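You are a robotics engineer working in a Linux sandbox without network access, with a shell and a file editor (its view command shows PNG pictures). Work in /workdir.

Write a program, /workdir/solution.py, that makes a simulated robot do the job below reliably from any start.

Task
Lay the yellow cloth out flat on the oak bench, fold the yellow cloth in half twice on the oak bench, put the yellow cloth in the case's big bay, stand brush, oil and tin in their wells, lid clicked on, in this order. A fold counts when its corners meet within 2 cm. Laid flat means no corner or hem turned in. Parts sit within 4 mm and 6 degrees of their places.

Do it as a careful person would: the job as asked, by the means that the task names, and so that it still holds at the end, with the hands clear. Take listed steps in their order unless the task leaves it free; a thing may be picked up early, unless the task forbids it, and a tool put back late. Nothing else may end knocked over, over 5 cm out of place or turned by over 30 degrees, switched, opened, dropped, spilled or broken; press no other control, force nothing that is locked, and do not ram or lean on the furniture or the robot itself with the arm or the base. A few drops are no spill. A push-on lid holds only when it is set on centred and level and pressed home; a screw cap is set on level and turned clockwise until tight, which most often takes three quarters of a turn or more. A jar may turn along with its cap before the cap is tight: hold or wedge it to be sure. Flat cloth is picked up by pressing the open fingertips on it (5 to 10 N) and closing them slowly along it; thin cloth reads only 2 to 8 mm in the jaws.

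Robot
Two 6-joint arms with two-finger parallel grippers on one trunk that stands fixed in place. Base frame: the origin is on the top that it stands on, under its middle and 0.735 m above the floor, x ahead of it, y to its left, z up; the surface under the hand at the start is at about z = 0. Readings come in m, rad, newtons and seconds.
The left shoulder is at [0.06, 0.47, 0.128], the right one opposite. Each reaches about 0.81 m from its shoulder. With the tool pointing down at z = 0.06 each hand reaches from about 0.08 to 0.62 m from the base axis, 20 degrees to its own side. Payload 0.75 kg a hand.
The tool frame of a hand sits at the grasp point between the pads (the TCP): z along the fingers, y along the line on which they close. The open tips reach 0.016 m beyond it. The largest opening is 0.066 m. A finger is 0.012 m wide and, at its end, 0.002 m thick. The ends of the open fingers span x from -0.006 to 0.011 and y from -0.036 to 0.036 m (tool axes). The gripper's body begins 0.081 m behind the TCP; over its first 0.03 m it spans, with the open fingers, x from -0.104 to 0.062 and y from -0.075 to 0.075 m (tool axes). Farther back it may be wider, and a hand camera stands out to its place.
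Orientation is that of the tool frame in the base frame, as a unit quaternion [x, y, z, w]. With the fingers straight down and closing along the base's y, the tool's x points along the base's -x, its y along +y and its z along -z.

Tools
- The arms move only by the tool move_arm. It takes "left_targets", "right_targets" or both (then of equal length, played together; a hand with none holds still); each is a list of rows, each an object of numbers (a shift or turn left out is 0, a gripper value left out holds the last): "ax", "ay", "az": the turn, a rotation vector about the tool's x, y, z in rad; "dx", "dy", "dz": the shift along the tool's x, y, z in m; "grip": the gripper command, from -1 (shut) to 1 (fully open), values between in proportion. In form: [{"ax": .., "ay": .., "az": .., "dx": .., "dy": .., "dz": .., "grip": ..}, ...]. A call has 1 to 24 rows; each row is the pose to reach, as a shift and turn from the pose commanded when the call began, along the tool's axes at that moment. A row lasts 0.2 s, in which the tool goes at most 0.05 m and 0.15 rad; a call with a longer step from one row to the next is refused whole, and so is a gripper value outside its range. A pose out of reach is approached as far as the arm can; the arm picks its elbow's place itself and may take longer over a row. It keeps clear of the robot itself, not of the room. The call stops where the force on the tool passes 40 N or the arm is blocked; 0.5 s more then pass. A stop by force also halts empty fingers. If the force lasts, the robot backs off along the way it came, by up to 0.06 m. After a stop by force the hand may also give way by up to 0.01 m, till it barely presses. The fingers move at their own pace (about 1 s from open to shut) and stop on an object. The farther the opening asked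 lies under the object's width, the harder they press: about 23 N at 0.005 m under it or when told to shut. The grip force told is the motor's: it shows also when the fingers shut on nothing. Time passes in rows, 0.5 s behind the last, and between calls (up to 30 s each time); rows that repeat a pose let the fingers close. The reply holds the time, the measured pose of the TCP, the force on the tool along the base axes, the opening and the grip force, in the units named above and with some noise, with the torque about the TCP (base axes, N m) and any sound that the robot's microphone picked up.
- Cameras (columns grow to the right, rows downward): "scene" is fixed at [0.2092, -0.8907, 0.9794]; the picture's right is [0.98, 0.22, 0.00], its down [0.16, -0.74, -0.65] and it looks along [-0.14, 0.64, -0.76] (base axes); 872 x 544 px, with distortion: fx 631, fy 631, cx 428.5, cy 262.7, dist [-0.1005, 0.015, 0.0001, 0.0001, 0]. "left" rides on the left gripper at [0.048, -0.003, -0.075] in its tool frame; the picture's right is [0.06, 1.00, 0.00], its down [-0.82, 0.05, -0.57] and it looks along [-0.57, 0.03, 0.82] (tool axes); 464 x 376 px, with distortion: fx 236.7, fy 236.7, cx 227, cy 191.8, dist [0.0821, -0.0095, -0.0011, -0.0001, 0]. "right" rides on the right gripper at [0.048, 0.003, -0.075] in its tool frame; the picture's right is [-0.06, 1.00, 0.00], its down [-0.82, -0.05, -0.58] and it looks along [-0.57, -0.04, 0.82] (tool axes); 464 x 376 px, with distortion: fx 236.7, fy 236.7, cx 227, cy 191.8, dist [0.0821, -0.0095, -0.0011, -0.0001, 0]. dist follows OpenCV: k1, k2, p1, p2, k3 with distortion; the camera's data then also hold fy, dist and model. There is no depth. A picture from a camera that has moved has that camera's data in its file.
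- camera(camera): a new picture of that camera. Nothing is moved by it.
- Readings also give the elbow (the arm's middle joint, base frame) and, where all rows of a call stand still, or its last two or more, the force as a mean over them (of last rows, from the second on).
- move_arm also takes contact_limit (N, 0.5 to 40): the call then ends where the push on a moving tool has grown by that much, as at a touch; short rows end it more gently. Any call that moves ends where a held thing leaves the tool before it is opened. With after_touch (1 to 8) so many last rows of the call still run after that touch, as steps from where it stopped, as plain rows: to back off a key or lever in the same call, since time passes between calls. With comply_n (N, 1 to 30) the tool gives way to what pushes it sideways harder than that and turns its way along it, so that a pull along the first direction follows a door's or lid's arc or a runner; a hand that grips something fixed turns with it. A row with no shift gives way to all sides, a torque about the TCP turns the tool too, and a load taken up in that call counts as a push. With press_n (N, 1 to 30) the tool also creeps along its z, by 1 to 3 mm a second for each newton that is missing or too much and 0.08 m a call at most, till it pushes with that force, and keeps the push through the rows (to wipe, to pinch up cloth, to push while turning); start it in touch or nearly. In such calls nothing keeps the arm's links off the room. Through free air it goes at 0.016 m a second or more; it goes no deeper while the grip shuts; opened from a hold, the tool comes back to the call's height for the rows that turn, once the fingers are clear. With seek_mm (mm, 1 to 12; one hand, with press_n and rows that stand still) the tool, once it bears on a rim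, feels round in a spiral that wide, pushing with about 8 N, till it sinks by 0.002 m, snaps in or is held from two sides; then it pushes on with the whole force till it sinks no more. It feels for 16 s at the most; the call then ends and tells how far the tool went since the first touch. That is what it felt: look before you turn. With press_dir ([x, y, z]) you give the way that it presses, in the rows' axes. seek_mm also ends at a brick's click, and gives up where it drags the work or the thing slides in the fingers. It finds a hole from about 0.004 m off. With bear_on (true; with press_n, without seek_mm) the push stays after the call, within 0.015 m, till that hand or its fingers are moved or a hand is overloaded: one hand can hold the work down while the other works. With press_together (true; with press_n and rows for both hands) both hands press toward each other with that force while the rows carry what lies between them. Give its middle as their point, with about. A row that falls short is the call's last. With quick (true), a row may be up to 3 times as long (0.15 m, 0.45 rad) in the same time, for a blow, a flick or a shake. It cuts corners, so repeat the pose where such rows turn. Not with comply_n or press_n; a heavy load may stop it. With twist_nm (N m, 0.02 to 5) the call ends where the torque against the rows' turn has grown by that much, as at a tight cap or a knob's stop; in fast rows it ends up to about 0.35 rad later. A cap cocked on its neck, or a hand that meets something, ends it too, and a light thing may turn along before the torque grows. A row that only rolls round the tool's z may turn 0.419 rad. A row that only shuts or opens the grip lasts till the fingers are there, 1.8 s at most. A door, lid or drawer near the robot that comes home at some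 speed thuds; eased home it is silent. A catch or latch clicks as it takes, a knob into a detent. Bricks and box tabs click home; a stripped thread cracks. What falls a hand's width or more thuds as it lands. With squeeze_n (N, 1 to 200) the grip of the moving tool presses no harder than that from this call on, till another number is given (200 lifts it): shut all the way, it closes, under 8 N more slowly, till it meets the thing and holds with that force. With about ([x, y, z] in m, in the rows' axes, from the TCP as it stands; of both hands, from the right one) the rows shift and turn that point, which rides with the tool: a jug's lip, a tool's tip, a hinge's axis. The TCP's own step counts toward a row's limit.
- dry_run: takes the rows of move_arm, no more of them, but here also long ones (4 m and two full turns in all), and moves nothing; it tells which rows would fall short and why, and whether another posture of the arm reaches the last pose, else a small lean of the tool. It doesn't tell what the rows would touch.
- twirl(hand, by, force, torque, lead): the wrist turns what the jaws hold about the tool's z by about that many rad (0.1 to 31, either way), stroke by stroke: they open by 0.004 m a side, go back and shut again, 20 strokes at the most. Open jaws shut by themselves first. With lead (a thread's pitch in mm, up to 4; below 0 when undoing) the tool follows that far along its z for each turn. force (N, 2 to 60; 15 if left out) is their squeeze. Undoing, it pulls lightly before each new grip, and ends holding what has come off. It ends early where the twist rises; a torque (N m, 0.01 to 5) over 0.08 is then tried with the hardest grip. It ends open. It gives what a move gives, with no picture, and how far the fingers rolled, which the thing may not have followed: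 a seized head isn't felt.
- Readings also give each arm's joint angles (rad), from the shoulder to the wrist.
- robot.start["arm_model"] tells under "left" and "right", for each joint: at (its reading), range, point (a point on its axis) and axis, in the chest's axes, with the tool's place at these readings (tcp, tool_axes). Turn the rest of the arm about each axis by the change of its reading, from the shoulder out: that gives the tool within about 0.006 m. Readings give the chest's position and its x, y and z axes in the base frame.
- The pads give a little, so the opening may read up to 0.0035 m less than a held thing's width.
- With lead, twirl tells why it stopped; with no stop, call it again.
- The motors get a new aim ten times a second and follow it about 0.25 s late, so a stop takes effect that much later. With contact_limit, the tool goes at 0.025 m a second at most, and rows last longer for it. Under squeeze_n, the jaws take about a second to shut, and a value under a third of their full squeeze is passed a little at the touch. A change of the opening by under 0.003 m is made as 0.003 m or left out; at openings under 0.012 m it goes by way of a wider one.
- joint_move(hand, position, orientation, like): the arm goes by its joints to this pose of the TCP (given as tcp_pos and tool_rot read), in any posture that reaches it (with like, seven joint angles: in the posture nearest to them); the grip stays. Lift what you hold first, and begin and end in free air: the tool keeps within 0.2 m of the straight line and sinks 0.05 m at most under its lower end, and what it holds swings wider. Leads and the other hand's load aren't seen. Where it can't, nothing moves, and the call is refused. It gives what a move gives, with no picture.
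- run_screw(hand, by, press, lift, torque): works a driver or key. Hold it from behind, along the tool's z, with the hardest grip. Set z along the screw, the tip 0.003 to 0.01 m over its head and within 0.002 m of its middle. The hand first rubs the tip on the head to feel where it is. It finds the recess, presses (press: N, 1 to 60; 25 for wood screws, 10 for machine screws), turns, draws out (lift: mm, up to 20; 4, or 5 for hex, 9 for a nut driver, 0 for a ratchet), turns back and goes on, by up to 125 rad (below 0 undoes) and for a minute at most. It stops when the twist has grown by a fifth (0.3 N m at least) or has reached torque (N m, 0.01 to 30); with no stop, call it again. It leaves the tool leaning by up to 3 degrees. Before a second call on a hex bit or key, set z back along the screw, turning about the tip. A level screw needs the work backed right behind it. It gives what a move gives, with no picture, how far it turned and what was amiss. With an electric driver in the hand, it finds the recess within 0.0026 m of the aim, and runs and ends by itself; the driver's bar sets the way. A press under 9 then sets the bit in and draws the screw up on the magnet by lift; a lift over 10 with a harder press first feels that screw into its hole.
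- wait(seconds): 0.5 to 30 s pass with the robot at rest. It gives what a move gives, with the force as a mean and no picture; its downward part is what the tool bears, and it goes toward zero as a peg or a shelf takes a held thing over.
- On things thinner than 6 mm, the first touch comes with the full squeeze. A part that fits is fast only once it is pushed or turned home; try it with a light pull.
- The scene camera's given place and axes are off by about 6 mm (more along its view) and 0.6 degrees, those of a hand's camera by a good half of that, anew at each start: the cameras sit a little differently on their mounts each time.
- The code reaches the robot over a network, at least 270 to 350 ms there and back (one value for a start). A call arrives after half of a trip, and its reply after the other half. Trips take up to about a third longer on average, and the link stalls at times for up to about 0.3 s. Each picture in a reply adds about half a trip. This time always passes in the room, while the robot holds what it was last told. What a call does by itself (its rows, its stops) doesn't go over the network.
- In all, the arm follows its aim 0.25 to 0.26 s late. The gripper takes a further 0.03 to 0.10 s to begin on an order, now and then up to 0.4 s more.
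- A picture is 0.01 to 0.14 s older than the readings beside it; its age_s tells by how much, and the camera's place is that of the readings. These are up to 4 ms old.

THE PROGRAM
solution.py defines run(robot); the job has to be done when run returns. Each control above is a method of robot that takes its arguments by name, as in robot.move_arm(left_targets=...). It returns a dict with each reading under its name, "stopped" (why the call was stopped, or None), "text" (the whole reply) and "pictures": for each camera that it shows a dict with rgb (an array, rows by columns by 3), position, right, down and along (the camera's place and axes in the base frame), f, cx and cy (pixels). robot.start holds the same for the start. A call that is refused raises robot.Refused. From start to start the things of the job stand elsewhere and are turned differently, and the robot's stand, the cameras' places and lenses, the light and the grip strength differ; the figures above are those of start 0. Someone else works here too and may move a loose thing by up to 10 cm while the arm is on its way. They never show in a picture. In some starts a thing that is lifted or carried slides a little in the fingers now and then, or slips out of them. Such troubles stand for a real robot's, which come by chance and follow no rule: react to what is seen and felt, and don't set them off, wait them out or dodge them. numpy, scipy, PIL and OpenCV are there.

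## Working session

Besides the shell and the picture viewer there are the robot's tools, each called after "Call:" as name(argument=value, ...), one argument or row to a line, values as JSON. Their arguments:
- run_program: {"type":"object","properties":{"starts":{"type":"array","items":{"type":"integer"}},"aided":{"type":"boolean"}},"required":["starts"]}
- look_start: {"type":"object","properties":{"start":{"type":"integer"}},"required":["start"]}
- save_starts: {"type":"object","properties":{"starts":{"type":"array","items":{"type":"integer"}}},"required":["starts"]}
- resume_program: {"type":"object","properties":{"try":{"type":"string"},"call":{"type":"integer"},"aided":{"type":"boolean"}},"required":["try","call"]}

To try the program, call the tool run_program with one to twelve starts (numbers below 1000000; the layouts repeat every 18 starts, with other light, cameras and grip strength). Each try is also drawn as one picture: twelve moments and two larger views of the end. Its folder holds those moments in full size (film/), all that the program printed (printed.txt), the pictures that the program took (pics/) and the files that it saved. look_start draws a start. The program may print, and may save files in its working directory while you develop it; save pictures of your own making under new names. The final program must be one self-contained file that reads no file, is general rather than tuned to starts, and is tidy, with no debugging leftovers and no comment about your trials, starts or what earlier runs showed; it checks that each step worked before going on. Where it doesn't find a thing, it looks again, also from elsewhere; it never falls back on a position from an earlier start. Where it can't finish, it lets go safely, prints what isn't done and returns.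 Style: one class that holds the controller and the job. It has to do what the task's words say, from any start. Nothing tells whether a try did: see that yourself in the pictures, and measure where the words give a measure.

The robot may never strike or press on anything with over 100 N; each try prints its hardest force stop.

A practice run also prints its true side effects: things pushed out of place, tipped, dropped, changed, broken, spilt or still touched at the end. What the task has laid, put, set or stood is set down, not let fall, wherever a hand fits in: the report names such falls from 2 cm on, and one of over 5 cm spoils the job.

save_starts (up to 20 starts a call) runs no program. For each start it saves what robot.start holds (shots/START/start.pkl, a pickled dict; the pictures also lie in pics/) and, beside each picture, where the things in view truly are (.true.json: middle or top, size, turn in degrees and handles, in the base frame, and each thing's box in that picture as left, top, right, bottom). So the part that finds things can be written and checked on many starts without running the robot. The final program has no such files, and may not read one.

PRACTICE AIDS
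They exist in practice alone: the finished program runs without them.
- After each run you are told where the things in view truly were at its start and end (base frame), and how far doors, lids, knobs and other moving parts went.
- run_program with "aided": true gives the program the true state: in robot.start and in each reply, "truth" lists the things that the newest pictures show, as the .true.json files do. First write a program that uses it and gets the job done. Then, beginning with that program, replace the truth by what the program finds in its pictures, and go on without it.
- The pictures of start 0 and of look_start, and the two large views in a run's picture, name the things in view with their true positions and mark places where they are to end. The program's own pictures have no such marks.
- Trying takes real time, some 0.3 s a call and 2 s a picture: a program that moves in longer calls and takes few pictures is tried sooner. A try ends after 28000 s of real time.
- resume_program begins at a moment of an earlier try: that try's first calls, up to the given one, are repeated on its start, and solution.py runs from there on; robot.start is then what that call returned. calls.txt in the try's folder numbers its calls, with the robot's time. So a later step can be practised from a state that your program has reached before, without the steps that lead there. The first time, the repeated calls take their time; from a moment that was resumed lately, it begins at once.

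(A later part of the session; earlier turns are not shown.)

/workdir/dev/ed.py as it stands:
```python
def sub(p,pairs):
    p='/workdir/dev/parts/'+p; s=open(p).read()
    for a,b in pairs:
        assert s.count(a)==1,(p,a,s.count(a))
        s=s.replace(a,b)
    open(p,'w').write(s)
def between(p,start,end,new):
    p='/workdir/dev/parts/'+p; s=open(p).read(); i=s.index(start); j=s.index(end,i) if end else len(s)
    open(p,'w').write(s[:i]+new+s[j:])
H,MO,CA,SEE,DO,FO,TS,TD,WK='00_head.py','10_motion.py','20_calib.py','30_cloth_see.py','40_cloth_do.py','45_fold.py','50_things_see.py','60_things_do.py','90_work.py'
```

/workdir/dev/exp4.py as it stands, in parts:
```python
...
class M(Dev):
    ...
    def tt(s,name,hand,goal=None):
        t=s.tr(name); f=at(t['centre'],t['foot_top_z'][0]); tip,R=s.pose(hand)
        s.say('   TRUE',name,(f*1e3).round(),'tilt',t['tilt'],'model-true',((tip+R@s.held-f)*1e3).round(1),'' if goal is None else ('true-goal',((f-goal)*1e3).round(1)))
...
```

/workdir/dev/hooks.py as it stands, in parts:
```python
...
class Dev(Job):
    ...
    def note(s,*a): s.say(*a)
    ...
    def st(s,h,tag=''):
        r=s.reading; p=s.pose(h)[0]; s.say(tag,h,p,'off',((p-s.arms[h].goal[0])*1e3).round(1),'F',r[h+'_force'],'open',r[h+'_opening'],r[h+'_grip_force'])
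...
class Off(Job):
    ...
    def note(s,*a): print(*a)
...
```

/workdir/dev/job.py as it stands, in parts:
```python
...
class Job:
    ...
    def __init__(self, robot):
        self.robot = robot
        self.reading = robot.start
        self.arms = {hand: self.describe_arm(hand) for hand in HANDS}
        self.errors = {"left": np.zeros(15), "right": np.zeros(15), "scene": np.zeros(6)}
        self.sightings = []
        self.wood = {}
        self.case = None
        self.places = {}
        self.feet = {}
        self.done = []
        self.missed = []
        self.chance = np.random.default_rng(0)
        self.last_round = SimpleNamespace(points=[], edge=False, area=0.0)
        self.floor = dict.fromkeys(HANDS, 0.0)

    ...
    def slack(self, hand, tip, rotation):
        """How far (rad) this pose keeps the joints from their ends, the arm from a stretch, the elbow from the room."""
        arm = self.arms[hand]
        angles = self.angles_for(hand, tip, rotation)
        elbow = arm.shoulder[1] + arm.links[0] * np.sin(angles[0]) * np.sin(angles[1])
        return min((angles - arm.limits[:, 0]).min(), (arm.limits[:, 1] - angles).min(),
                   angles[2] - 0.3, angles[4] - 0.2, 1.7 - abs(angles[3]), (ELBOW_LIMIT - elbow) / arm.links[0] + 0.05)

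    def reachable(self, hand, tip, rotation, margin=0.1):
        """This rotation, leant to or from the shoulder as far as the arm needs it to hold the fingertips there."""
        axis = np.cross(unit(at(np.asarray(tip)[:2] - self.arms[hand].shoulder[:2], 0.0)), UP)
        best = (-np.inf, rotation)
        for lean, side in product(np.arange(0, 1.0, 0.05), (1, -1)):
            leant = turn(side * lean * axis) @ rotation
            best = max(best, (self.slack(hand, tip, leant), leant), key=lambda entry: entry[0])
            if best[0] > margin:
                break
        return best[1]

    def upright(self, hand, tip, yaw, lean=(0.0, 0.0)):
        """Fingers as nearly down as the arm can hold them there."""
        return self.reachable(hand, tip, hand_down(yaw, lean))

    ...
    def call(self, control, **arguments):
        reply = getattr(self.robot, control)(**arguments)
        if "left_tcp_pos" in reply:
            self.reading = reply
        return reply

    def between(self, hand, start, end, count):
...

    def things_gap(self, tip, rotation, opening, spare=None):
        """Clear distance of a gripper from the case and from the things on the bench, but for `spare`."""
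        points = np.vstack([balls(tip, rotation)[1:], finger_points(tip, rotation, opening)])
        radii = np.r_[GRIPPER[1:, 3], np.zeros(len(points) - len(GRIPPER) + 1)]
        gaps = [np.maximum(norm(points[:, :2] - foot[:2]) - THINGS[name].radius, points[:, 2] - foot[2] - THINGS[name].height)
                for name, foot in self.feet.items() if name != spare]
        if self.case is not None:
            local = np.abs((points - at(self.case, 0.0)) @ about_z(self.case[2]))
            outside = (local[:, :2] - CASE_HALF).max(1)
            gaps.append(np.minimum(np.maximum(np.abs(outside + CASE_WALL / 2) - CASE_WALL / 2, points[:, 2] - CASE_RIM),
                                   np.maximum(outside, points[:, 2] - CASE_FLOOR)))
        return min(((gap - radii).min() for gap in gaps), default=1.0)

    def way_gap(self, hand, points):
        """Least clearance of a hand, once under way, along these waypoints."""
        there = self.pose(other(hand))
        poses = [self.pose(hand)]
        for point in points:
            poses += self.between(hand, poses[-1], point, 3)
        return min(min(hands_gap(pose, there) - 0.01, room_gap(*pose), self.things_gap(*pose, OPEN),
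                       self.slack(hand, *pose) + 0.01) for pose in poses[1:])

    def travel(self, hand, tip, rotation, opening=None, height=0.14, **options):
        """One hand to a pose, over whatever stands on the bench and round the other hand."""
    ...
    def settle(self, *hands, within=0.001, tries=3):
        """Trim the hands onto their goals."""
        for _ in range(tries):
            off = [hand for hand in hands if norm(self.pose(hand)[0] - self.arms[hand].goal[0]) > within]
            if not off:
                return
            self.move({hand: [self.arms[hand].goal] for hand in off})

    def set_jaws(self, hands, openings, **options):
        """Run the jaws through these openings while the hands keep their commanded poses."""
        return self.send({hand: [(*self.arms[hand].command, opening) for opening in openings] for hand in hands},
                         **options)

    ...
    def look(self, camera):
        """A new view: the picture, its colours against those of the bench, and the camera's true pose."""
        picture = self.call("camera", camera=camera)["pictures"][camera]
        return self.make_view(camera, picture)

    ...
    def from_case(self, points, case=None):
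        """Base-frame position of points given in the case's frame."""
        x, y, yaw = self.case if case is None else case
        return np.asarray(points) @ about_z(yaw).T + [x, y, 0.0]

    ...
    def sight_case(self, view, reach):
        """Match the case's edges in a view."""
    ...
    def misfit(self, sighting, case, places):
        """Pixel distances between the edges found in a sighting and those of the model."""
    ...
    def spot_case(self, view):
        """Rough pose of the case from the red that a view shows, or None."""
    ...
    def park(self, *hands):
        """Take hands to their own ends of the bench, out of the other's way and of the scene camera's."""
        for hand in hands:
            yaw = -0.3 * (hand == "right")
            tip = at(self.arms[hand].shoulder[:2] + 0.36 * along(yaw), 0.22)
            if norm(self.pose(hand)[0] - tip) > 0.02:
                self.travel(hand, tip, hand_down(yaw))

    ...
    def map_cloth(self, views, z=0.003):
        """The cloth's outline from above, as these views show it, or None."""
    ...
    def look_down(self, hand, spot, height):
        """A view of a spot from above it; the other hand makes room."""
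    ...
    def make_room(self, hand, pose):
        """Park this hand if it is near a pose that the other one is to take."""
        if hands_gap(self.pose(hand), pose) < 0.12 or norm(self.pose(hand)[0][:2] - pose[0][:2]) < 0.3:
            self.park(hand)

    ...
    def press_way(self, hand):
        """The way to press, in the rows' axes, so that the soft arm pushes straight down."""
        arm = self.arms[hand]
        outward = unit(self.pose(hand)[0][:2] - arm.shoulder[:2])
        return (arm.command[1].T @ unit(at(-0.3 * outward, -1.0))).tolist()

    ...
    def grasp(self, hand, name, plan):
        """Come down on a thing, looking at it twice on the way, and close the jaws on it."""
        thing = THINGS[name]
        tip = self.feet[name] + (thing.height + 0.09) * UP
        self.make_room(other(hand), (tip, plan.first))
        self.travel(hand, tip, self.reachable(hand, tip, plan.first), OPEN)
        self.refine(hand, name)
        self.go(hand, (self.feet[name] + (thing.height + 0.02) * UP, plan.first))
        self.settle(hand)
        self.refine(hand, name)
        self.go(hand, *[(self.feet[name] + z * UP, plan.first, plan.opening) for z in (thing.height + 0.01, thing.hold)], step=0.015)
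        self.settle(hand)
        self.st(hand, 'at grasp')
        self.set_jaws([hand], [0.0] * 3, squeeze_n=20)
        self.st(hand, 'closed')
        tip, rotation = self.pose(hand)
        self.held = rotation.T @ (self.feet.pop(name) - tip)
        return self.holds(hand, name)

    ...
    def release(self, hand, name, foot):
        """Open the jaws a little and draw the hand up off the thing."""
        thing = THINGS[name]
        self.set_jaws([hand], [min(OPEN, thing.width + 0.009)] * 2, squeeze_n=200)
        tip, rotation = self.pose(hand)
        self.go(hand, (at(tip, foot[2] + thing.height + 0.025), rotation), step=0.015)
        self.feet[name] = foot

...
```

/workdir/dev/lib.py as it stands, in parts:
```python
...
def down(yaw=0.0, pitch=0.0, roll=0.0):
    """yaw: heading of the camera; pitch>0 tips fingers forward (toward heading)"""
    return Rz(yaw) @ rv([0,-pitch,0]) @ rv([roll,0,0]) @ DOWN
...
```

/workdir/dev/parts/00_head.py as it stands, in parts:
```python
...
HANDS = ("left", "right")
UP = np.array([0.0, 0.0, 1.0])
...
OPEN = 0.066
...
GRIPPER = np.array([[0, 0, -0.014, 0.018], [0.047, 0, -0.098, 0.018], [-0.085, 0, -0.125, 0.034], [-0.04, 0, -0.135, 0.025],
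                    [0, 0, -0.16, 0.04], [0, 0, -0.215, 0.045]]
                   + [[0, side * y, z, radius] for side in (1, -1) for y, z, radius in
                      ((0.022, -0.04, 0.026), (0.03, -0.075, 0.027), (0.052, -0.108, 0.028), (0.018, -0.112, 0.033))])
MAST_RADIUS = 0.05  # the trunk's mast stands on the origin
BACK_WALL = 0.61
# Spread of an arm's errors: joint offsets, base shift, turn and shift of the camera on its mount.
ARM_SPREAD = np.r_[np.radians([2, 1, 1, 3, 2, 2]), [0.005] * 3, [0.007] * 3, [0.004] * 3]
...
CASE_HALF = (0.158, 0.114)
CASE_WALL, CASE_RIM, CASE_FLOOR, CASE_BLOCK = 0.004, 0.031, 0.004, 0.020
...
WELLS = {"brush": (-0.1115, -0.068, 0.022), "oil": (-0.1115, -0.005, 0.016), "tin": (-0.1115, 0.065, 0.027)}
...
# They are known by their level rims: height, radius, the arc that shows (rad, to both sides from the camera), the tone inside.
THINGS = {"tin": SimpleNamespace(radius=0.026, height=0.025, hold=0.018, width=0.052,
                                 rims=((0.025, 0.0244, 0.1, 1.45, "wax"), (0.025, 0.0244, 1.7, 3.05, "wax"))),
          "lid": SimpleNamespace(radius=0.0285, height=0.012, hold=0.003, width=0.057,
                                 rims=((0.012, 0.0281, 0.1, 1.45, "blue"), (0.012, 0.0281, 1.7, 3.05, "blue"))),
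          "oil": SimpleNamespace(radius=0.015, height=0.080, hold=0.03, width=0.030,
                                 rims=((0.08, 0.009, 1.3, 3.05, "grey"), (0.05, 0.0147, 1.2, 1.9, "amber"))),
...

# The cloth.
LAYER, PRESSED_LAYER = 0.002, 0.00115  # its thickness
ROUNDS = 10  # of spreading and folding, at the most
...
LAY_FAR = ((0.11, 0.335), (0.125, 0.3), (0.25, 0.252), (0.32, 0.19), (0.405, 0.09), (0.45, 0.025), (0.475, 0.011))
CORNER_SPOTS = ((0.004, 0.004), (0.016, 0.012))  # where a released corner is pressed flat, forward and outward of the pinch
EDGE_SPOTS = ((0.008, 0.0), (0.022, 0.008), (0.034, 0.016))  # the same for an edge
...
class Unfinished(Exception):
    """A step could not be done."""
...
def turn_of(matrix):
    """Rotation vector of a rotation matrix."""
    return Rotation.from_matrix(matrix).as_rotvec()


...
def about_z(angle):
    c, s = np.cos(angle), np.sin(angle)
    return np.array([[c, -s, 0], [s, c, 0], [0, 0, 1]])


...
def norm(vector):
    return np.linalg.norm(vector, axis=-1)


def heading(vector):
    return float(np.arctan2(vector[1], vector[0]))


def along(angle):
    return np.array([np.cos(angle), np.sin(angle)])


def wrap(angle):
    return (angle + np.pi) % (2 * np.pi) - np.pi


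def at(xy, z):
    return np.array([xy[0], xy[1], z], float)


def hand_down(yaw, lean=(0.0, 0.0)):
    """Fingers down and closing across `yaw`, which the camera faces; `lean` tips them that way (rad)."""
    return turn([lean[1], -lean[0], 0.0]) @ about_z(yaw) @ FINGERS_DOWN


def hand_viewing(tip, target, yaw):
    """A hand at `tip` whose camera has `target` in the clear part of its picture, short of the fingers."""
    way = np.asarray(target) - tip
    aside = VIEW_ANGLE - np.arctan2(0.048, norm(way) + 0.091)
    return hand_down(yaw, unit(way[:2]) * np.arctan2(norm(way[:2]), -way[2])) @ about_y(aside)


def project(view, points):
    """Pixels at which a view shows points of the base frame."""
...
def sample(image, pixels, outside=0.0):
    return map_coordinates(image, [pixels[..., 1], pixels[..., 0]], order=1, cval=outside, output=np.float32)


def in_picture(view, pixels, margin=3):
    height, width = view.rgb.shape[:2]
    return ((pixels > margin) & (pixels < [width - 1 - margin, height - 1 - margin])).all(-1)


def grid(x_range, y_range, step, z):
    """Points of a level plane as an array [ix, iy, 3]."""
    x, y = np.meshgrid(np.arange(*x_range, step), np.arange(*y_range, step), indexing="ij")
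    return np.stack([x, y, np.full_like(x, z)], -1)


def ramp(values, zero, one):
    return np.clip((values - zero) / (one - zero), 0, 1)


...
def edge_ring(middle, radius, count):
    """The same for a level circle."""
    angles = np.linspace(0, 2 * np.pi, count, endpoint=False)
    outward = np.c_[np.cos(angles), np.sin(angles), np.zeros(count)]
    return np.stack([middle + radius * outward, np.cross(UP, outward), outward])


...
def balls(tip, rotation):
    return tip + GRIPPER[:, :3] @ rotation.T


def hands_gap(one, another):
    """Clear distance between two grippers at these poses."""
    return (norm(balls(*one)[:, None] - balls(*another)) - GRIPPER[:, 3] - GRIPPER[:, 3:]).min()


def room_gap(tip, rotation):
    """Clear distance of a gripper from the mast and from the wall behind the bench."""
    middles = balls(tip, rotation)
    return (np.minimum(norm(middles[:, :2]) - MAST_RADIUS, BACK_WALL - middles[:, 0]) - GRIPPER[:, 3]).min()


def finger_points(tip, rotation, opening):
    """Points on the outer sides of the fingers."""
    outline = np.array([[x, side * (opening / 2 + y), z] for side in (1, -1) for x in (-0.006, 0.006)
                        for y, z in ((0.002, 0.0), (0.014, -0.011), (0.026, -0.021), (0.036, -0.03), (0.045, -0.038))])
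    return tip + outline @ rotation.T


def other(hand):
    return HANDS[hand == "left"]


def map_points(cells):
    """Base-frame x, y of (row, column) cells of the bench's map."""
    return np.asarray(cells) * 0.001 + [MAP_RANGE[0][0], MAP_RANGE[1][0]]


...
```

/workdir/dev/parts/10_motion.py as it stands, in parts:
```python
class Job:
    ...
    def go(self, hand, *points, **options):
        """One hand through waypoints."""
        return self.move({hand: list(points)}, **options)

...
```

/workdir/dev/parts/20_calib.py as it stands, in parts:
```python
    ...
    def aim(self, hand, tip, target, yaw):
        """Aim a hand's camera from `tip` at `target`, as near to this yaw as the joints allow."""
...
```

View /workdir/tmp/a.png

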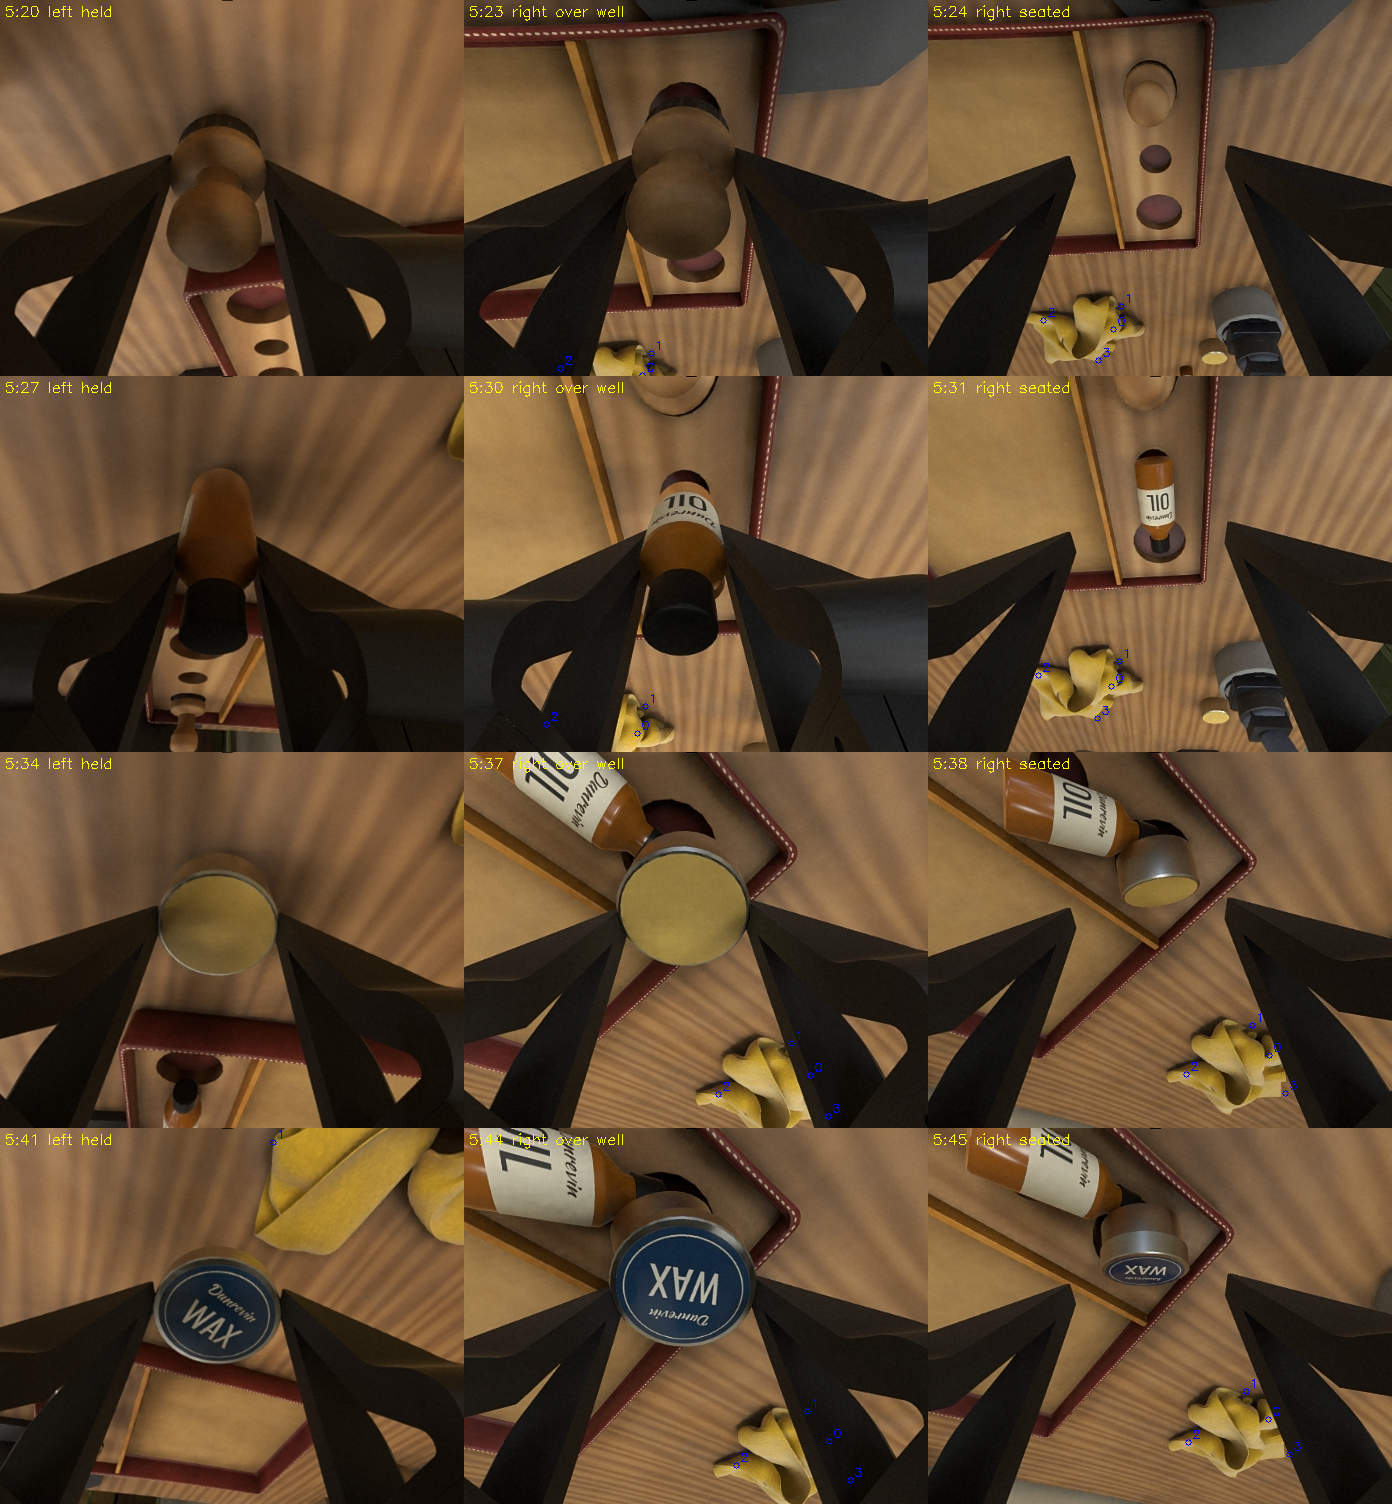

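```bash
cd /workdir/dev; cat > parts/50_things_see.py <<'EOF'

    # ------------------------------------------------------------------ seeing the things

    @staticmethod
    def tone(view, name):
        """How much each pixel of a view has one of the things' tones."""
        light, redness, yellowness = view.light, view.redness, view.yellowness
        if name == "wax":
            return ramp(light, 0.9, 1.3) * ramp(yellowness, 0.55, 0.35) * ramp(yellowness - redness, 0.04, 0.16)
        if name == "blue":
            return ramp(redness + yellowness, -0.15, -0.6) * ramp(light, 0.15, 0.3)
        if name == "grey":
            return ramp(redness + yellowness, 0.0, -0.25) * ramp(light, 0.9, 0.6)
        if name == "amber":
            return ramp(redness, 0.02, 0.2) * ramp(yellowness, 0.15, 0.5)
        wooden = (yellowness < 0.33) & (redness + yellowness > -0.6)
        return np.where(wooden, np.log(light + 0.05) * (1.5 if name == "bright" else -1.5), -2.0)

    def rate(self, view, name, feet, band):
        """How well a thing that stood at each of these places would match a view, up to 1.

        Each of its rims has to have its tone `band` inside it, and not outside it.
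        """
        toward = np.arctan2(*(view.pos - feet)[:, 1::-1].T)
        ratings, showing = [], []
        for z, radius, first, last, tone in THINGS[name].rims:
            if tone not in view.tones:
                view.tones[tone] = self.tone(view, tone)
            angles = toward[:, None, None] + np.outer([1, -1], np.linspace(first, last, 7))
            outward = np.stack([np.cos(angles), np.sin(angles), 0 * angles], -1)
            inner, outer = (project(view, feet[:, None, None] + z * UP + (radius + way * band) * outward) for way in (-1, 1))
            seen = in_picture(view, outer) & (sample(view.fingers, outer) + sample(view.fingers, inner) == 0)
            contrast = np.minimum(sample(view.tones[tone], inner) - sample(view.tones[tone], outer), 1.0)
            ratings.append((contrast * seen).sum(-1) / np.maximum(seen.sum(-1), 1))
            showing.append(seen.mean(-1))
        ratings, showing = np.hstack(ratings), np.hstack(showing)
        mean = (ratings * showing).sum(1) / np.maximum(showing.sum(1), 0.1)
        return (mean + np.where(showing > 0.4, ratings, mean[:, None]).min(1)) / 2 * ramp(showing.mean(1), 0.35, 0.65)

    def ground(self, points):
        """Height of what a thing would stand on at these points."""
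        local = (points - at(self.case, 0.0)) @ about_z(self.case[2])
        return np.where((np.abs(local[..., :2]) < CASE_HALF).all(-1), CASE_BLOCK, 0.0)

    def sight(self, view, name, near, reach, standing=True):
        """Where a view shows the foot of a thing within `reach` of `near`, or None.

        Unless it is `standing` on whatever is beneath, it is taken to be at the height of `near`.
        """
        for step, band, span in ((0.003, 0.0025, reach), (0.0005, 0.0013, 0.004)):
            feet = (near + grid((-span, span + step / 2), (-span, span + step / 2), step, 0.0)).reshape(-1, 3)
            if standing:
                feet[:, 2] = self.ground(feet)
                free = (np.abs(feet[:, :2] - BENCH_MIDDLE) < BENCH_HALF).all(1) & (norm(feet[:, :2]) > MAST_RADIUS)
                for known in set(self.feet) - {name}:
                    free &= norm((feet - self.feet[known])[:, :2]) > THINGS[known].radius + 0.008
                feet = feet[free]
            feet = feet[in_picture(view, project(view, feet)) & (norm(feet - view.pos) < 0.56)]
            if not len(feet):
                return None
            ratings = self.rate(view, name, feet, band)
            if step > 0.001: self.note("sight", name, ratings.max().round(2), feet[ratings.argmax()])
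            if step > 0.001 and ratings.max() < 0.45:
                return None
            near = feet[(ratings > ratings.max() - 0.04) & (norm(feet - feet[ratings.argmax()]) < 4 * step)].mean(0)
        return near

    def look_beside(self, hand, spot, yaws):
        """A close view of a spot, slanting down on it from the first of these yaws that the hand can take; or None."""
        for yaw, back in product(yaws, (0.06, 0.12)):
            tip = at(spot[:2] - back * along(yaw), 0.07 + back)
            pose = (tip, hand_viewing(tip, at(spot, 0.0), yaw))
            if self.slack(hand, *pose) > 0.05 and room_gap(*pose) > 0.01:
                self.make_room(other(hand), pose)
                self.travel(hand, *pose, OPEN)
                return self.look(hand)
        return None

    def confirm(self, name, foot):
        """Look closely, from two sides if need be, where a thing seems to be; notes its place if it is there."""
        hand = "left" if foot[1] > -0.03 else "right"
        yaws = heading(foot[:2] - SHOULDERS[hand]) + np.array([0.0, 0.7, -0.7, 1.4, -1.4, 2.1, -2.1])
        for first in (0, 3):
            view = self.look_beside(hand, foot, yaws[first:])
            seen = view and self.sight(view, name, foot, 0.04 if name not in self.feet else 0.12)
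            if seen is not None:
                self.feet[name] = seen
                return True
        self.feet.pop(name, None)
        return False

    def find(self, *names):
        """Look for things where they were last, then all over the bench, until each is found."""
        missing = [name for name in names if name not in self.feet or not self.confirm(name, self.feet[name])]
        for (hand, side), (x, y, yaw) in product(zip(HANDS, (1, -1)), LOOKOUTS):
            if not missing:
                return
            tip, yaw = np.array([x, side * y, 0.27]), side * yaw
            self.park(other(hand))
            if self.aim(hand, tip, at(tip[:2] + 0.27 * along(yaw), 0.0), yaw):
                view = self.look(hand)
                for name in missing[:]:
                    foot = self.sight(view, name, at(tip[:2] + 0.15 * along(yaw), 0.0), 0.35)
                    if foot is not None and self.confirm(name, foot):
                        missing.remove(name)
        if missing:
            raise Unfinished(f"the {missing[0]} was not found standing on the bench")

    def move_case(self, case):
        """Note a new pose of the case, and so of the things that stand in it."""
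        for name in set(self.feet) & set(self.packed):
            self.feet[name] = self.from_case((self.feet[name] - at(self.case, 0.0)) @ about_z(self.case[2]), case)
        self.case = case

    def follow_case(self, view, spot, reaches=(24, 12, 6, 3, 2)):
        """Fit the case's pose to its edges round a spot of it; says whether the view bears that out."""
        start = self.case
        for reach in reaches:
            sighting = self.sight_case(view, reach)
            near = 1 / (1 + (norm(sighting.points[:, :2] - spot[:2]) / 0.12) ** 2)
            fit = least_squares(lambda case: np.r_[near * self.misfit(sighting, case, None), (case - start) * [50, 50, 10]],
                                self.case, loss="cauchy", f_scale=max(0.5, reach / 6), x_scale=0.01, max_nfev=12)
            self.case = fit.x
        good = np.abs(self.misfit(sighting, self.case, None)) < 1.2
        self.case = start
        self.note("case", ((fit.x - start) * 1000).round(1), good.sum(), len(good), near[good].sum().round())
        if good.sum() < max(30, 0.5 * len(good)):
            return False
        self.move_case(fit.x)
        return True

    def find_case(self):
        """Look at the case from above, and search for it anew if it is not where it was."""
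        for tries_left in (2, 1, 0):
            view = self.look_down("right", self.from_case([0.03, 0.0, 0.0])[:2], 0.25)
            if view and self.follow_case(view, np.zeros(2)):
                return view
            self.park("right")
            case = self.spot_case(self.look("scene"))
            if case is None or not tries_left:
                raise Unfinished("the case was not found again")
            self.move_case(case)
EOF
cat > parts/60_things_do.py <<'EOF'

    # ------------------------------------------------------------------ handling the things

    @staticmethod
    def hover(foot, yaw, tilt):
        """The pose, short of a thing, from which the hand looks at it before it comes down."""
        return foot + at((0.09 * tilt - 0.045) * along(yaw), 0.105), hand_down(yaw, tilt * along(yaw))

    def plan_grasp(self, hand, name, goal, yaws=None):
        """How a hand takes a thing and how it is turned at the goal for its foot, the thing staying upright; or None."""
        thing = THINGS[name]
        opening = min(OPEN, thing.width + 0.024)
        plans = []
        for tilt in (0.0, 0.15, -0.15, 0.3, -0.3, 0.45, -0.45):
            ends = []
            for foot, jaws, allowed in ((self.feet[name], opening, None), (goal, thing.width + 0.009, yaws)):
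                waist = heading(foot[:2] - SHOULDERS[hand])
                rated = [(-1.0, 0.0)]
                for yaw in waist + np.arange(-2.4, 2.41, 0.2) if allowed is None else waist + wrap(allowed - waist):
                    poses = [(foot + z * UP, hand_down(yaw, tilt * along(yaw))) for z in (thing.hold, 0.105)]
                    poses += [self.hover(foot, yaw, tilt)] * (not ends)
                    if all(self.slack(hand, *pose) > 0.07 and room_gap(*pose) > 0.01 for pose in poses):
                        gap = self.things_gap(*poses[0], jaws, name)
                        rated.append((min(gap, 0.012) - 0.001 * abs(yaw - waist) - 0.003 * self.chance.random() * self.retry, yaw))
                ends.append(max(rated))
            rating = min(ends)[0] - 0.02 * abs(tilt)
            if min(ends)[0] > -0.004:
                first, last = (hand_down(yaw, tilt * along(yaw)) for _, yaw in ends)
                plans.append(SimpleNamespace(hand=hand, name=name, rating=rating, yaw=ends[0][1], tilt=tilt,
                                             first=first, last=last, opening=opening))
                if rating > 0.008 - 0.02 * abs(tilt):
                    break
        return max(plans, key=lambda plan: plan.rating, default=None)

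    def holds(self, plan):
        return abs(self.opening(plan.hand) - THINGS[plan.name].width + 0.0015) < 0.006

    def grasp(self, plan):
        """Look at a thing, come down on it and close the jaws; says whether they hold it."""
        hand, name = plan.hand, plan.name
        pose = self.hover(self.feet[name], plan.yaw, plan.tilt)
        self.make_room(other(hand), pose)
        self.travel(hand, *pose, OPEN, height=0.12)
        self.settle(hand, within=0.003)
        foot = self.sight(self.look(hand), name, self.feet[name], 0.12)
        if foot is None or norm(foot - self.feet[name]) > 0.015:
            self.feet[name] = self.feet[name] if foot is None else foot
            self.find(name)
            return False
        self.feet[name] = foot
        thing = THINGS[name]
        stopped = self.go(hand, *[(foot + z * UP, plan.first, plan.opening) for z in (0.105, thing.height + 0.01)], step=0.02)
        if not stopped:
            self.settle(hand)
            stopped = self.go(hand, (foot + thing.hold * UP, plan.first), step=0.008)
        if not stopped and norm(self.pose(hand)[0] - foot - thing.hold * UP) < 0.007:
            self.settle(hand, tries=1)
            self.st(hand, 'at grasp')
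            self.set_jaws([hand], [0.0] * 3, squeeze_n=20)
            tip, rotation = self.pose(hand)
            plan.held = rotation.T @ (foot - tip) * [1, 0, 1]
            self.tt(plan, 'closed')
            if self.holds(plan):
                del self.feet[name]
                return True
        self.release(plan, foot)
        return False

    def held_foot(self, plan):
        tip, rotation = self.pose(plan.hand)
        return tip + rotation @ plan.held

    def bring(self, plan, foot, **options):
        """Move the held thing's foot straight to a point."""
        return self.go(plan.hand, (foot - plan.last @ plan.held, plan.last), **options)

    def carry(self, plan, foot):
        """Take the held thing to where its foot is at `foot`, as low as the way allows; says whether it is still held."""
        hand, thing = plan.hand, THINGS[plan.name]
        start, end = self.pose(hand), (foot - plan.last @ plan.held, plan.last)
        first, last = (np.array([norm(way), heading(way)]) for way in (start[0][:2] - SHOULDERS[hand], end[0][:2] - SHOULDERS[hand]))
        count = 2 + int(max(norm(end[0] - start[0]) / 0.02, norm(turn_of(start[1].T @ end[1])) / 0.12))
        rotations = [start[1]] + [rotation for _, rotation in self.between(hand, start, end, count)]
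        self.make_room(other(hand), end)
        there, ways = self.pose(other(hand)), []
        for bulge in (0.0, 0.05, -0.05, 0.1, -0.1):
            points, lifts, cost = [], [], 0.02 * abs(bulge)
            for share, rotation in zip(np.linspace(0, 1, count + 1), rotations):
                radius, angle = first + share * (last - first) + [bulge * np.sin(np.pi * share), 0.0]
                tip = at(SHOULDERS[hand] + radius * along(angle), -(rotation @ plan.held)[2])
                base = edge_ring(tip + rotation @ plan.held, thing.radius + 0.004, 10)[0]
                lowest = 0.012 + 1.5 * self.ground(base).max()
                lifts.append(next((lift for lift in (lowest, 0.045, 0.095) if self.clearance(base + lift * UP) > 0.006
                                   and self.things_gap(tip + lift * UP, rotation, thing.width) > 0.006), 0.095))
                pose = (tip + lifts[-1] * UP, rotation)
                cost += lifts[-1] / count + (min(self.slack(hand, *pose) - 0.03, room_gap(*pose), hands_gap(pose, there)) < 0.008)
                points.append(tip)
            lifts = -minimum_filter1d(-np.array(lifts), 3)
            ways.append((cost, [(tip + lift * UP, rotation) for tip, lift, rotation in zip(points, lifts, rotations)]))
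        self.note("carry", [round(c, 3) for c, _ in ways])
        stopped = self.go(hand, *min(ways, key=lambda way: way[0])[1], end, step=0.025)
        self.tt(plan, 'carried')
        if not stopped and self.holds(plan):
            return True
        self.abandon(plan)
        return False

    def release(self, plan, foot):
        """Open the jaws a little and draw the hand up off the thing."""
        thing = THINGS[plan.name]
        self.set_jaws([plan.hand], [min(OPEN, max(thing.width + 0.01, self.opening(plan.hand)))] * 2, squeeze_n=200)
        tip, rotation = self.pose(plan.hand)
        self.go(plan.hand, *[(at(tip, max(tip[2], z)), rotation) for z in (foot[2] + thing.height + 0.01, 0.11)], step=0.015)
        self.feet[plan.name] = foot

    def abandon(self, plan):
        """Set down what the jaws still hold, right where they are, and look where the thing is."""
        foot = self.held_foot(plan)
        foot[2] = self.ground(foot)
        if self.holds(plan):
            rotation = self.pose(plan.hand)[1]
            self.go(plan.hand, (foot - rotation @ plan.held, rotation), step=0.005, free=False)
        self.release(plan, foot)
        self.find(plan.name)

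    def shift(self, name, spots):
        """Stand a thing on the first of these spots of the bench that is free and that a hand can take it to."""
        others = [foot for known, foot in self.feet.items() if known != name]
        spots = [at(spot, 0.0) for spot in spots]
        spots.sort(key=lambda spot: -min([0.09] + [norm(spot - foot) for foot in others]))
        plans = ((spot, self.plan_grasp(hand, name, spot)) for spot in spots[:6] for hand in HANDS)
        spot, plan = next(((spot, plan) for spot, plan in plans if plan), (None, None))
        if plan is None:
            raise Unfinished(f"the {name} stands where no hand can take it")
        self.note("shift", name, plan.hand, self.feet[name], spot, round(plan.yaw, 2), plan.tilt, round(plan.rating, 4))
        if self.grasp(plan) and self.carry(plan, spot + 0.012 * UP):
            self.bring(plan, spot - 0.003 * UP, step=0.004, free=False)
            self.tt(plan, 'down')
            self.release(plan, at(self.held_foot(plan), 0.0))
            self.tt(plan, 'released')

    def clear_bench(self):
        """Move the things that stand in the cloth's way to the left end of the bench."""
        for tries_left in range(11, -1, -1):
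            hindering = [name for name, thing in THINGS.items()
                         if -0.3 < self.feet[name][1] < 0.31 + 0.6 * thing.height and name not in self.packed]
            if not hindering:
                break
            if not tries_left:
                raise Unfinished("the things could not be cleared out of the cloth's way")
            if self.heap is None:
                self.park(*HANDS)
                cloth = self.map_cloth([self.look("scene")], 0.01)
                self.heap = cloth and cv2.distanceTransform(1 - cloth.mask, cv2.DIST_L2, 3) * 0.001
            name = max(hindering, key=lambda name: self.feet[name][1] + THINGS[name].height)
            self.retry = tries_left < 7
            self.shift(name, sorted(STORE_SPOTS, key=lambda spot: norm(spot - self.feet[name][:2]) - 0.7 * spot[1]))
        self.heap, self.retry = None, False

    def place_of(self, name):
        """Where a thing's foot belongs."""
        if name == "lid":
            return self.feet["tin"] + LID_SEAT * UP
        return self.from_case([*WELLS[name][:2], CASE_FLOOR])

    def plan_seat(self, name):
        """The grasp by which the right hand puts a thing in its place; the wide ones go in cornerwise between the walls."""
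        turns = np.pi / 4 + np.arange(4) * np.pi / 2 if name in ("tin", "lid") else np.arange(0.0, 2 * np.pi, 0.2)
        return self.plan_grasp("right", name, self.place_of(name), self.case[2] + turns)

    def line_up(self, plan, height):
        """Hold the thing right over its place, its foot at `height`, going by a view of both it and the case."""
        for _ in range(3):
            over = at(self.place_of(plan.name), max(height + 0.008, 0.042))
            self.bring(plan, over, step=0.01)
            self.settle(plan.hand, within=0.002)
            view = self.look(plan.hand)
            foot = self.sight(view, plan.name, self.held_foot(plan), 0.012, standing=False)
            if foot is not None:
                tip, rotation = self.pose(plan.hand)
                self.note("in hand", ((foot - self.held_foot(plan)) * 1000).round(1))
                plan.held = rotation.T @ (foot - tip)
            if not self.holds(plan) or not self.follow_case(view, WELLS.get(plan.name, WELLS["tin"])):
                return False
            if norm((self.place_of(plan.name) - over)[:2]) < 0.006:
                self.bring(plan, at(self.place_of(plan.name), height), step=0.006)
                self.settle(plan.hand, within=0.0005, tries=4)
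                self.tt(plan, 'lined up')
                return self.holds(plan)
        return False

    def insert(self, plan):
        """Lower the held thing into its well, or the lid onto the tin; says whether it went down."""
        rim = CASE_FLOOR + THINGS["tin"].height if plan.name == "lid" else CASE_BLOCK
        for feel in (False, False, True):
            if not self.line_up(plan, rim + 0.005):
                return False
            place = self.place_of(plan.name)
            self.bring(plan, at(place, rim - 0.007), step=0.003, free=False)
            self.tt(plan, 'in')
            if plan.name == "lid":
                return self.holds(plan)
            if feel and self.held_foot(plan)[2] > rim - 0.0035:
                self.set_jaws([plan.hand], [0.0] * 3, press_n=6, seek_mm=5, press_dir=self.press_way(plan.hand))
                place = at(self.held_foot(plan), place[2])
            if self.held_foot(plan)[2] < rim - 0.0035:
                self.bring(plan, place - 0.002 * UP, step=0.004, free=False)
                self.tt(plan, 'floor')
                if self.held_foot(plan)[2] < rim - 0.009:
                    return True
        return False

    def in_place(self, plan):
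        """Look whether a thing that has been let go stands in its well, or the lid lies on the tin."""
        name = plan.name
        view = self.look(plan.hand)
        self.follow_case(view, WELLS.get(name, WELLS["tin"]))
        place = self.place_of(name)
        if name == "brush":  # its well hides the bristles by which it is known
            well = project(view, edge_ring(at(place, CASE_BLOCK), 0.015, 24)[0])
            self.note("well red", sample(view.case_red, well).mean())
            return sample(view.case_red, well).mean() < 0.15 and self.sight(view, name, at(place, CASE_BLOCK), 0.01, False) is None
        foot = self.sight(view, name, place + 0.004 * UP * (name == "lid"), 0.02, standing=False)
        self.note("in place", name, None if foot is None else ((foot - place) * 1000).round(1))
        if foot is None or norm((foot - place)[:2]) > 0.0045:
            return False
        self.feet[name] = foot
        return True

    def click_lid(self, plan):
        """Press the middle of the lid with the shut fingertips; says whether it went home."""
        hand, top = plan.hand, self.place_of("lid") + THINGS["lid"].height * UP
        rotation = self.upright(hand, top, heading(-plan.last[:, 0]))
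        self.go(hand, *[(top + z * UP, rotation, 0.0) for z in (0.06, 0.06, 0.06, 0.014)], step=0.015)
        self.settle(hand)
        self.heard = ""
        for force in (12, 20, 28):
            self.set_jaws([hand], [0.0] * 12, press_n=force, press_dir=self.press_way(hand))
            self.st(hand, f'press {force}'); self.tt(plan, 'pressed')
            if "snap" in self.heard:
                break
        home = "snap" in self.heard or self.pose(hand)[0][2] < top[2] + 0.002
        self.go(hand, (top + 0.08 * UP, rotation), step=0.015)
        return home

    def seat(self, plan):
        """Take a thing from the bench to its place in the case; says whether it is there."""
        name = plan.name
        self.park("left")
        self.note("seat", name, self.feet[name], round(plan.yaw, 2), plan.tilt, round(plan.rating, 4), round(heading(-plan.last[:, 0]), 2))
        if not self.grasp(plan):
            return False
        start = self.held_foot(plan)
        if not self.carry(plan, at(self.place_of(name), 0.044)):
            return False
        if not self.insert(plan):
            if self.holds(plan):
                self.bring(plan, at(self.held_foot(plan), 0.044), step=0.01)
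                plan.last = plan.first
                if not self.carry(plan, at(start, 0.012)):
                    return False
            self.abandon(plan)
            self.find_case()
            return False
        self.release(plan, self.place_of(name))
        self.tt(plan, 'released')
        self.packed.append(name)
        tip, rotation = self.pose(plan.hand)
        back = (tip + rotation[:, 0] * [0.025, 0.025, 0.0], rotation, OPEN)
        self.go(plan.hand, back if room_gap(*back[:2]) > 0.01 else (tip, rotation, OPEN), step=0.01)
        if self.in_place(plan) and (name != "lid" or self.click_lid(plan)):
            return True
        self.packed.remove(name)
        self.find(name)
        return False

    def pack(self, name):
        """Put a thing in its place in the case, by way of the bench's middle if only the left hand reaches it."""
        for attempt in range(8):
            self.retry = attempt > 2
            plan = self.plan_seat(name)
            if plan is None or abs(plan.tilt) > 0.2:
                self.shift(name, RELAY_SPOTS)
            elif self.seat(plan):
                return
        raise Unfinished(f"the {name} could not be put in its place")
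EOF
python3 - <<'EOF'
from ed import *
sub(H,[('''BACK_WALL = 0.61
''','''SHOULDERS = {"left": np.array([0.06, 0.47]), "right": np.array([0.06, -0.47])}

# The bench.
BACK_WALL = 0.61
BENCH_MIDDLE, BENCH_HALF = np.array([0.19, 0.03]), np.array([0.35, 0.57])  # of the part where things may stand
LOOKOUTS = ((0.3, 0.42, -1.57), (0.22, 0.33, 0.0), (0.25, 0.24, -1.57), (0.32, 0.28, -2.6), (0.3, 0.22, 1.0), (0.16, 0.2, 0.0),
            (0.42, 0.36, -1.2))  # x, y and yaw of the left hand as it searches; the right one's are mirrored
STORE_SPOTS = [np.array(spot) for spot in product(np.arange(0.24, 0.48, 0.025), (0.4, 0.45, 0.5))]
RELAY_SPOTS = ((0.22, -0.02), (0.3, 0.0), (0.2, 0.06), (0.3, 0.05))  # which both hands reach
'''),
('''# The cloth.
''','''LID_SEAT = 0.016  # of the lid's lower rim over the tin's foot, once it has clicked

# The cloth.
'''),
('hold=0.018, width=0.052','hold=0.017, width=0.052'),('hold=0.003, width=0.057','hold=0.004, width=0.057'),('hold=0.03, width=0.030','hold=0.035, width=0.030'),
('''    """Clear distance of a gripper from the mast and from the wall behind the bench."""
    middles = balls(tip, rotation)
    return (np.minimum(norm(middles[:, :2]) - MAST_RADIUS, BACK_WALL - middles[:, 0]) - GRIPPER[:, 3]).min()
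''','''    """Clear distance of a gripper from the mast, the shoulders and the wall behind the bench."""
    middles = balls(tip, rotation)
    body = tip + rotation @ [-0.021, 0.0, -0.11]
    local = (np.array([at(shoulder, min(body[2], 0.19)) for shoulder in SHOULDERS.values()]) - body) @ rotation
    return min((np.minimum(norm(middles[:, :2]) - MAST_RADIUS, BACK_WALL - middles[:, 0]) - GRIPPER[:, 3]).min(),
               norm(np.maximum(np.abs(local) - [0.083, 0.075, 0.015], 0.0)).min() - 0.062)
'''),
('''        self.done = []
''','''        self.packed = []
        self.heap = None
        self.retry = False
        self.heard = ""
        self.done = []
''')])
between(MO,'    def things_gap','    def way_gap','''    def clearance(self, points, spare=None):
        """Least distance of points from the case, the heap of cloth and the things on the bench, but for `spare`.

        A fourth column makes the points balls of that radius.
        """
        points, radii = points[:, :3], points[:, 3:].sum(1)
        gaps = [np.maximum(norm(points[:, :2] - foot[:2]) - THINGS[name].radius, points[:, 2] - foot[2] - THINGS[name].height) - radii
                for name, foot in self.feet.items() if name != spare and (name, spare) != ("tin", "lid")]
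        if self.case is not None:
            local = np.abs((points - at(self.case, 0.0)) @ about_z(self.case[2]))
            outside = (local[:, :2] - CASE_HALF).max(1)
            gaps.append(np.minimum(np.maximum(np.abs(outside + CASE_WALL / 2) - CASE_WALL / 2, points[:, 2] - CASE_RIM),
                                   np.maximum(outside, points[:, 2] - CASE_FLOOR)) - radii)
        if self.heap is not None:
            cells = (points[:, :2] - map_points((0, 0))) * 1000
            gaps.append(np.maximum(np.maximum(sample(self.heap, cells[:, ::-1], 1.0), points[:, 2] - 0.035) - radii, 0.002))
        return min((gap.min() for gap in gaps), default=1.0)

    def things_gap(self, tip, rotation, opening, spare=None):
        """The clearance of a gripper."""
        return min(self.clearance(np.c_[balls(tip, rotation), GRIPPER[:, 3]][1:], spare),
                   self.clearance(finger_points(tip, rotation, opening), spare))

''')
sub(MO,[('''            self.reading = reply
        return reply''','''            self.reading = reply
            self.heard += reply["text"].partition("heard:")[2]
        return reply''')])
EOF
sed -i 's/self.arms\[hand\].shoulder\[:2\]/SHOULDERS[hand]/g; s/arm.shoulder\[:2\]/SHOULDERS[hand]/g' parts/*.py; grep -n "shoulder" parts/*.py | head -30; cat t10.py t12.py fake.py; cat exp.py | head -30; cat ../solution.py
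```

```text
parts/10_motion.py:34:            shoulder=points[1] + self.robot.start["chest position"],
parts/10_motion.py:55:        return arm.shoulder + np.column_stack([upper[:, 2], fore[:, 2], tool[:, 2]]) @ arm.links, tool
parts/10_motion.py:61:        wrist = position - tool * rotation[:, 2] - arm.shoulder
parts/10_motion.py:87:        elbow = arm.shoulder[1] + arm.links[0] * np.sin(angles[0]) * np.sin(angles[1])
parts/10_motion.py:92:        """This rotation, leant to or from the shoulder as far as the arm needs it to hold the fingertips there."""
parts/10_motion.py:226:        """Waypoints from one pose to another: up to `height`, round the shoulder, and down."""
parts/10_motion.py:227:        shoulder = SHOULDERS[hand]
parts/10_motion.py:228:        ways = [tip[:2] - shoulder for tip, _ in (start, end)]
parts/10_motion.py:234:            point = at(shoulder + radius * along(angle), z)
import sys; sys.path.insert(0,'/workdir/dev'); sys.path.insert(0,'/workdir')
from fake import *
import solution
os.chdir('/workdir/tmp')
solution.Exp.calibrate_on=lambda s,h,L:[s.aim(h,*x) for x in L]
solution.Exp.cal=solution.Exp.calibrate
solution.Exp.ck=lambda s,t="":0
solution.Exp.sight_tip=lambda s,h,b:b.point
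solution.run(Fake(int(sys.argv[1]) if len(sys.argv)>1 else 7))
print(open('log.txt').read()[-150:])
import sys; sys.path.insert(0,'/workdir/dev'); sys.path.insert(0,'/workdir')
from fake import *
import solution
os.chdir('/workdir/tmp')
E=solution.Exp
E.ck=lambda s,t='':0
E.sight_tip=lambda s,h,b:b.point
E.left_behind=lambda s,h,b:Job.left_behind(s,h,b) and False
E.corner_ahead=lambda s,v,sd,l,z:np.array([l+.08,(.25 if sd>0 else -.055) if z<.003 else (.04 if sd>0 else -.11)])
least=[1]
old=Job.move
def move(s,ways,**k):
    P={h:[s.pose(h)] for h in HANDS}
    for pts in zip(*ways.values()):
        for h in HANDS: P[h]+=s.between(h,P[h][-1],(np.asarray(pts[list(ways).index(h)][0],float),pts[list(ways).index(h)][1]),5) if h in ways else [P[h][-1]]*5
    g=min(hands_gap(a,b) for a,b in zip(*P.values())); r=min(room_gap(*p) for h in ways for p in P[h]); k2=min(s.slack(h,*p) for h in ways for p in P[h])
    if g<.014 or r<.01 or k2<.02: s.say('TIGHT',sys._getframe(2).f_code.co_name,round(g,3),round(r,3),round(k2,2))
    return old(s,ways,**k)
Job.move=move
oi=E.work
def work(s):
    for h in HANDS:
        p,R=s.arms[h].command; s.robot.r[h+'_tcp_pos']=p; s.robot.r[h+'_tool_rot']=Rotation.from_matrix(R).as_quat()
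    s.reading=dict(s.robot.r); oi(s)
E.work=work
solution.run(Fake(int(sys.argv[1]) if len(sys.argv)>1 else 7))
"""kinematic stand-in robot, to catch plain errors before a run"""
import sys; sys.path.insert(0,'/workdir/dev')
from hooks import *
class Fake:
    class Refused(Exception): pass
    def __init__(s,k):
        s.start=pickle.load(open(f'/workdir/shots/{k}/start.pkl','rb')); s.r={k:v for k,v in s.start.items() if k not in('pictures','arm_model')}
        import json,glob
        s.start['truth']=s.r['truth']=json.load(open(glob.glob(f'/workdir/shots/{k}/pics/*scene*.true.json')[0]))
        T=s.r['truth']; s.start['truth']=s.r['truth']=T if isinstance(T,list) else T['things']
        s.r['text']=''; s.r['stopped']=None
    def move_arm(s,**k):
        for h in HANDS:
            rows=k.get(h+'_targets')
            if not rows: continue
            assert len(rows)<=24
            r=rows[-1]; R=Rotation.from_quat(s.r[h+'_tool_rot']).as_matrix()
            s.r[h+'_tcp_pos']=np.array(s.r[h+'_tcp_pos'])+R@[r['dx'],r['dy'],r['dz']]
            s.r[h+'_tool_rot']=Rotation.from_matrix(R@turn([r['ax'],r['ay'],r['az']])).as_quat()
            if 'grip' in r: s.r[h+'_opening']=max(.002,(r['grip']+1)/2*OPEN)
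        s.r['clock']+=.2*len(k.get('left_targets') or k['right_targets'])+.8
        return dict(s.r)
    def joint_move(s,**k): return dict(s.r)
    def wait(s,**k): return dict(s.r)
    def camera(s,camera): return dict(pictures={camera:s.start['pictures'][camera]},text='',stopped=None)
    def dry_run(s,**k): return dict(text='',stopped=None)
from hooks import *
class Base(Dev):
    def C(s,tag=''):
        t=s.thing('cloth'); s.say('CLOTH',tag,(np.array(t['own_corners'])*1000).round().astype(int).tolist(),t['lies_open'],t['top_z']); return np.array(t['own_corners'])[:,:2]
    def T(s): return np.array(s.thing('cloth')['own_corners'])
    def pdir(s,h):
        out=unit(s.pose(h)[0][:2]-s.arms[h].shoulder[:2]); return (s.arms[h].command[1].T@unit(at(-0.3*out,-1))).tolist()
    def pinch(s,h,xy,R,opening=0.055,press=8):
        s.travel(h,at(xy,0.025),R,opening,height=0.05)
        r=s.go(h,(at(xy,0.008),R),step=0.006)
        s.set_jaws([h],[opening]*5+list(np.linspace(opening,0,int(opening/0.007)+1))[1:]+[0],press_n=press,press_dir=s.pdir(h)); s.st(h,'closed')
        s.go(h,(at(xy,0.016),R),(at(xy,0.016),R))
        return s.opening(h)>0.0005
import sys; sys.path.insert(0,'/workdir/dev')
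from exp4 import *
class Exp(N):
    def dry(s,hand,tip,R):
        a=s.angles_for(hand,tip,R); p,Q=s.forward(hand,a)
        r=s.call('dry_run',**{hand+'_targets':[s.row(hand,p+0.08*UP,Q,None),s.row(hand,p,Q,None)]}); return r['text']
    def work(s):
        s.true_feet(); s.cal()
        for spot in ((0.33,0.43),(0.37,0.19),(0.12,0.2)):
            s.look_down('left',np.array(spot),.27)
        s.true_feet(); s.say(s.feet)
        for name,th in THINGS.items():
            s.true_feet()
            if name not in s.feet: continue
            plan=s.plan_grasp('left',name,at((.27,0.02),0))
            if not plan: s.say('NOPLAN',name); continue
            R=plan.first; yaw=heading(-R[:,0]) if 0 else heading(R[:,0]); s.say(name,s.feet[name],'axis',R[:,2],'camdir',round(yaw,2))
            for ahead,up in ((0.05,0.12),(0.0,th.height+0.025)):
                tip=s.feet[name]+at(ahead*along(yaw),up); s.travel('left',tip,s.reachable('left',tip,R),OPEN,height=.11); s.pic('left',name+str(ahead))
        if here()==0:
            s.park('left'); tip=s.from_case([-.1115,-.068,0.2]); s.travel('right',tip,hand_down(1.0))
            s.say=lambda *a,f=s.say:(None if a[0]=='   !' else f(*a))
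            out=[]
            for z in (.045,.025):
              for tilt in (0,-.15,.15):
                for yaw in np.arange(-1.4,3.5,.4):
                    tip=s.from_case([-.1115,-.068,z]); R=hand_down(yaw,tilt*along(yaw)); t=s.dry('right',tip,R); out.append((tip,R,t))
            pickle.dump(out,open('dry.pkl','wb'))
def run(robot): launch(Exp,robot)Traceback (most recent call last):
  File "<stdin>", line 2, in <module>
  File "/workdir/dev/ed.py", line 4, in sub
    assert s.count(a)==1,(p,a,s.count(a))
           ^^^^^^^^^^^^^
AssertionError: ('/workdir/dev/parts/00_head.py', '        self.done = []\n', 0)
```

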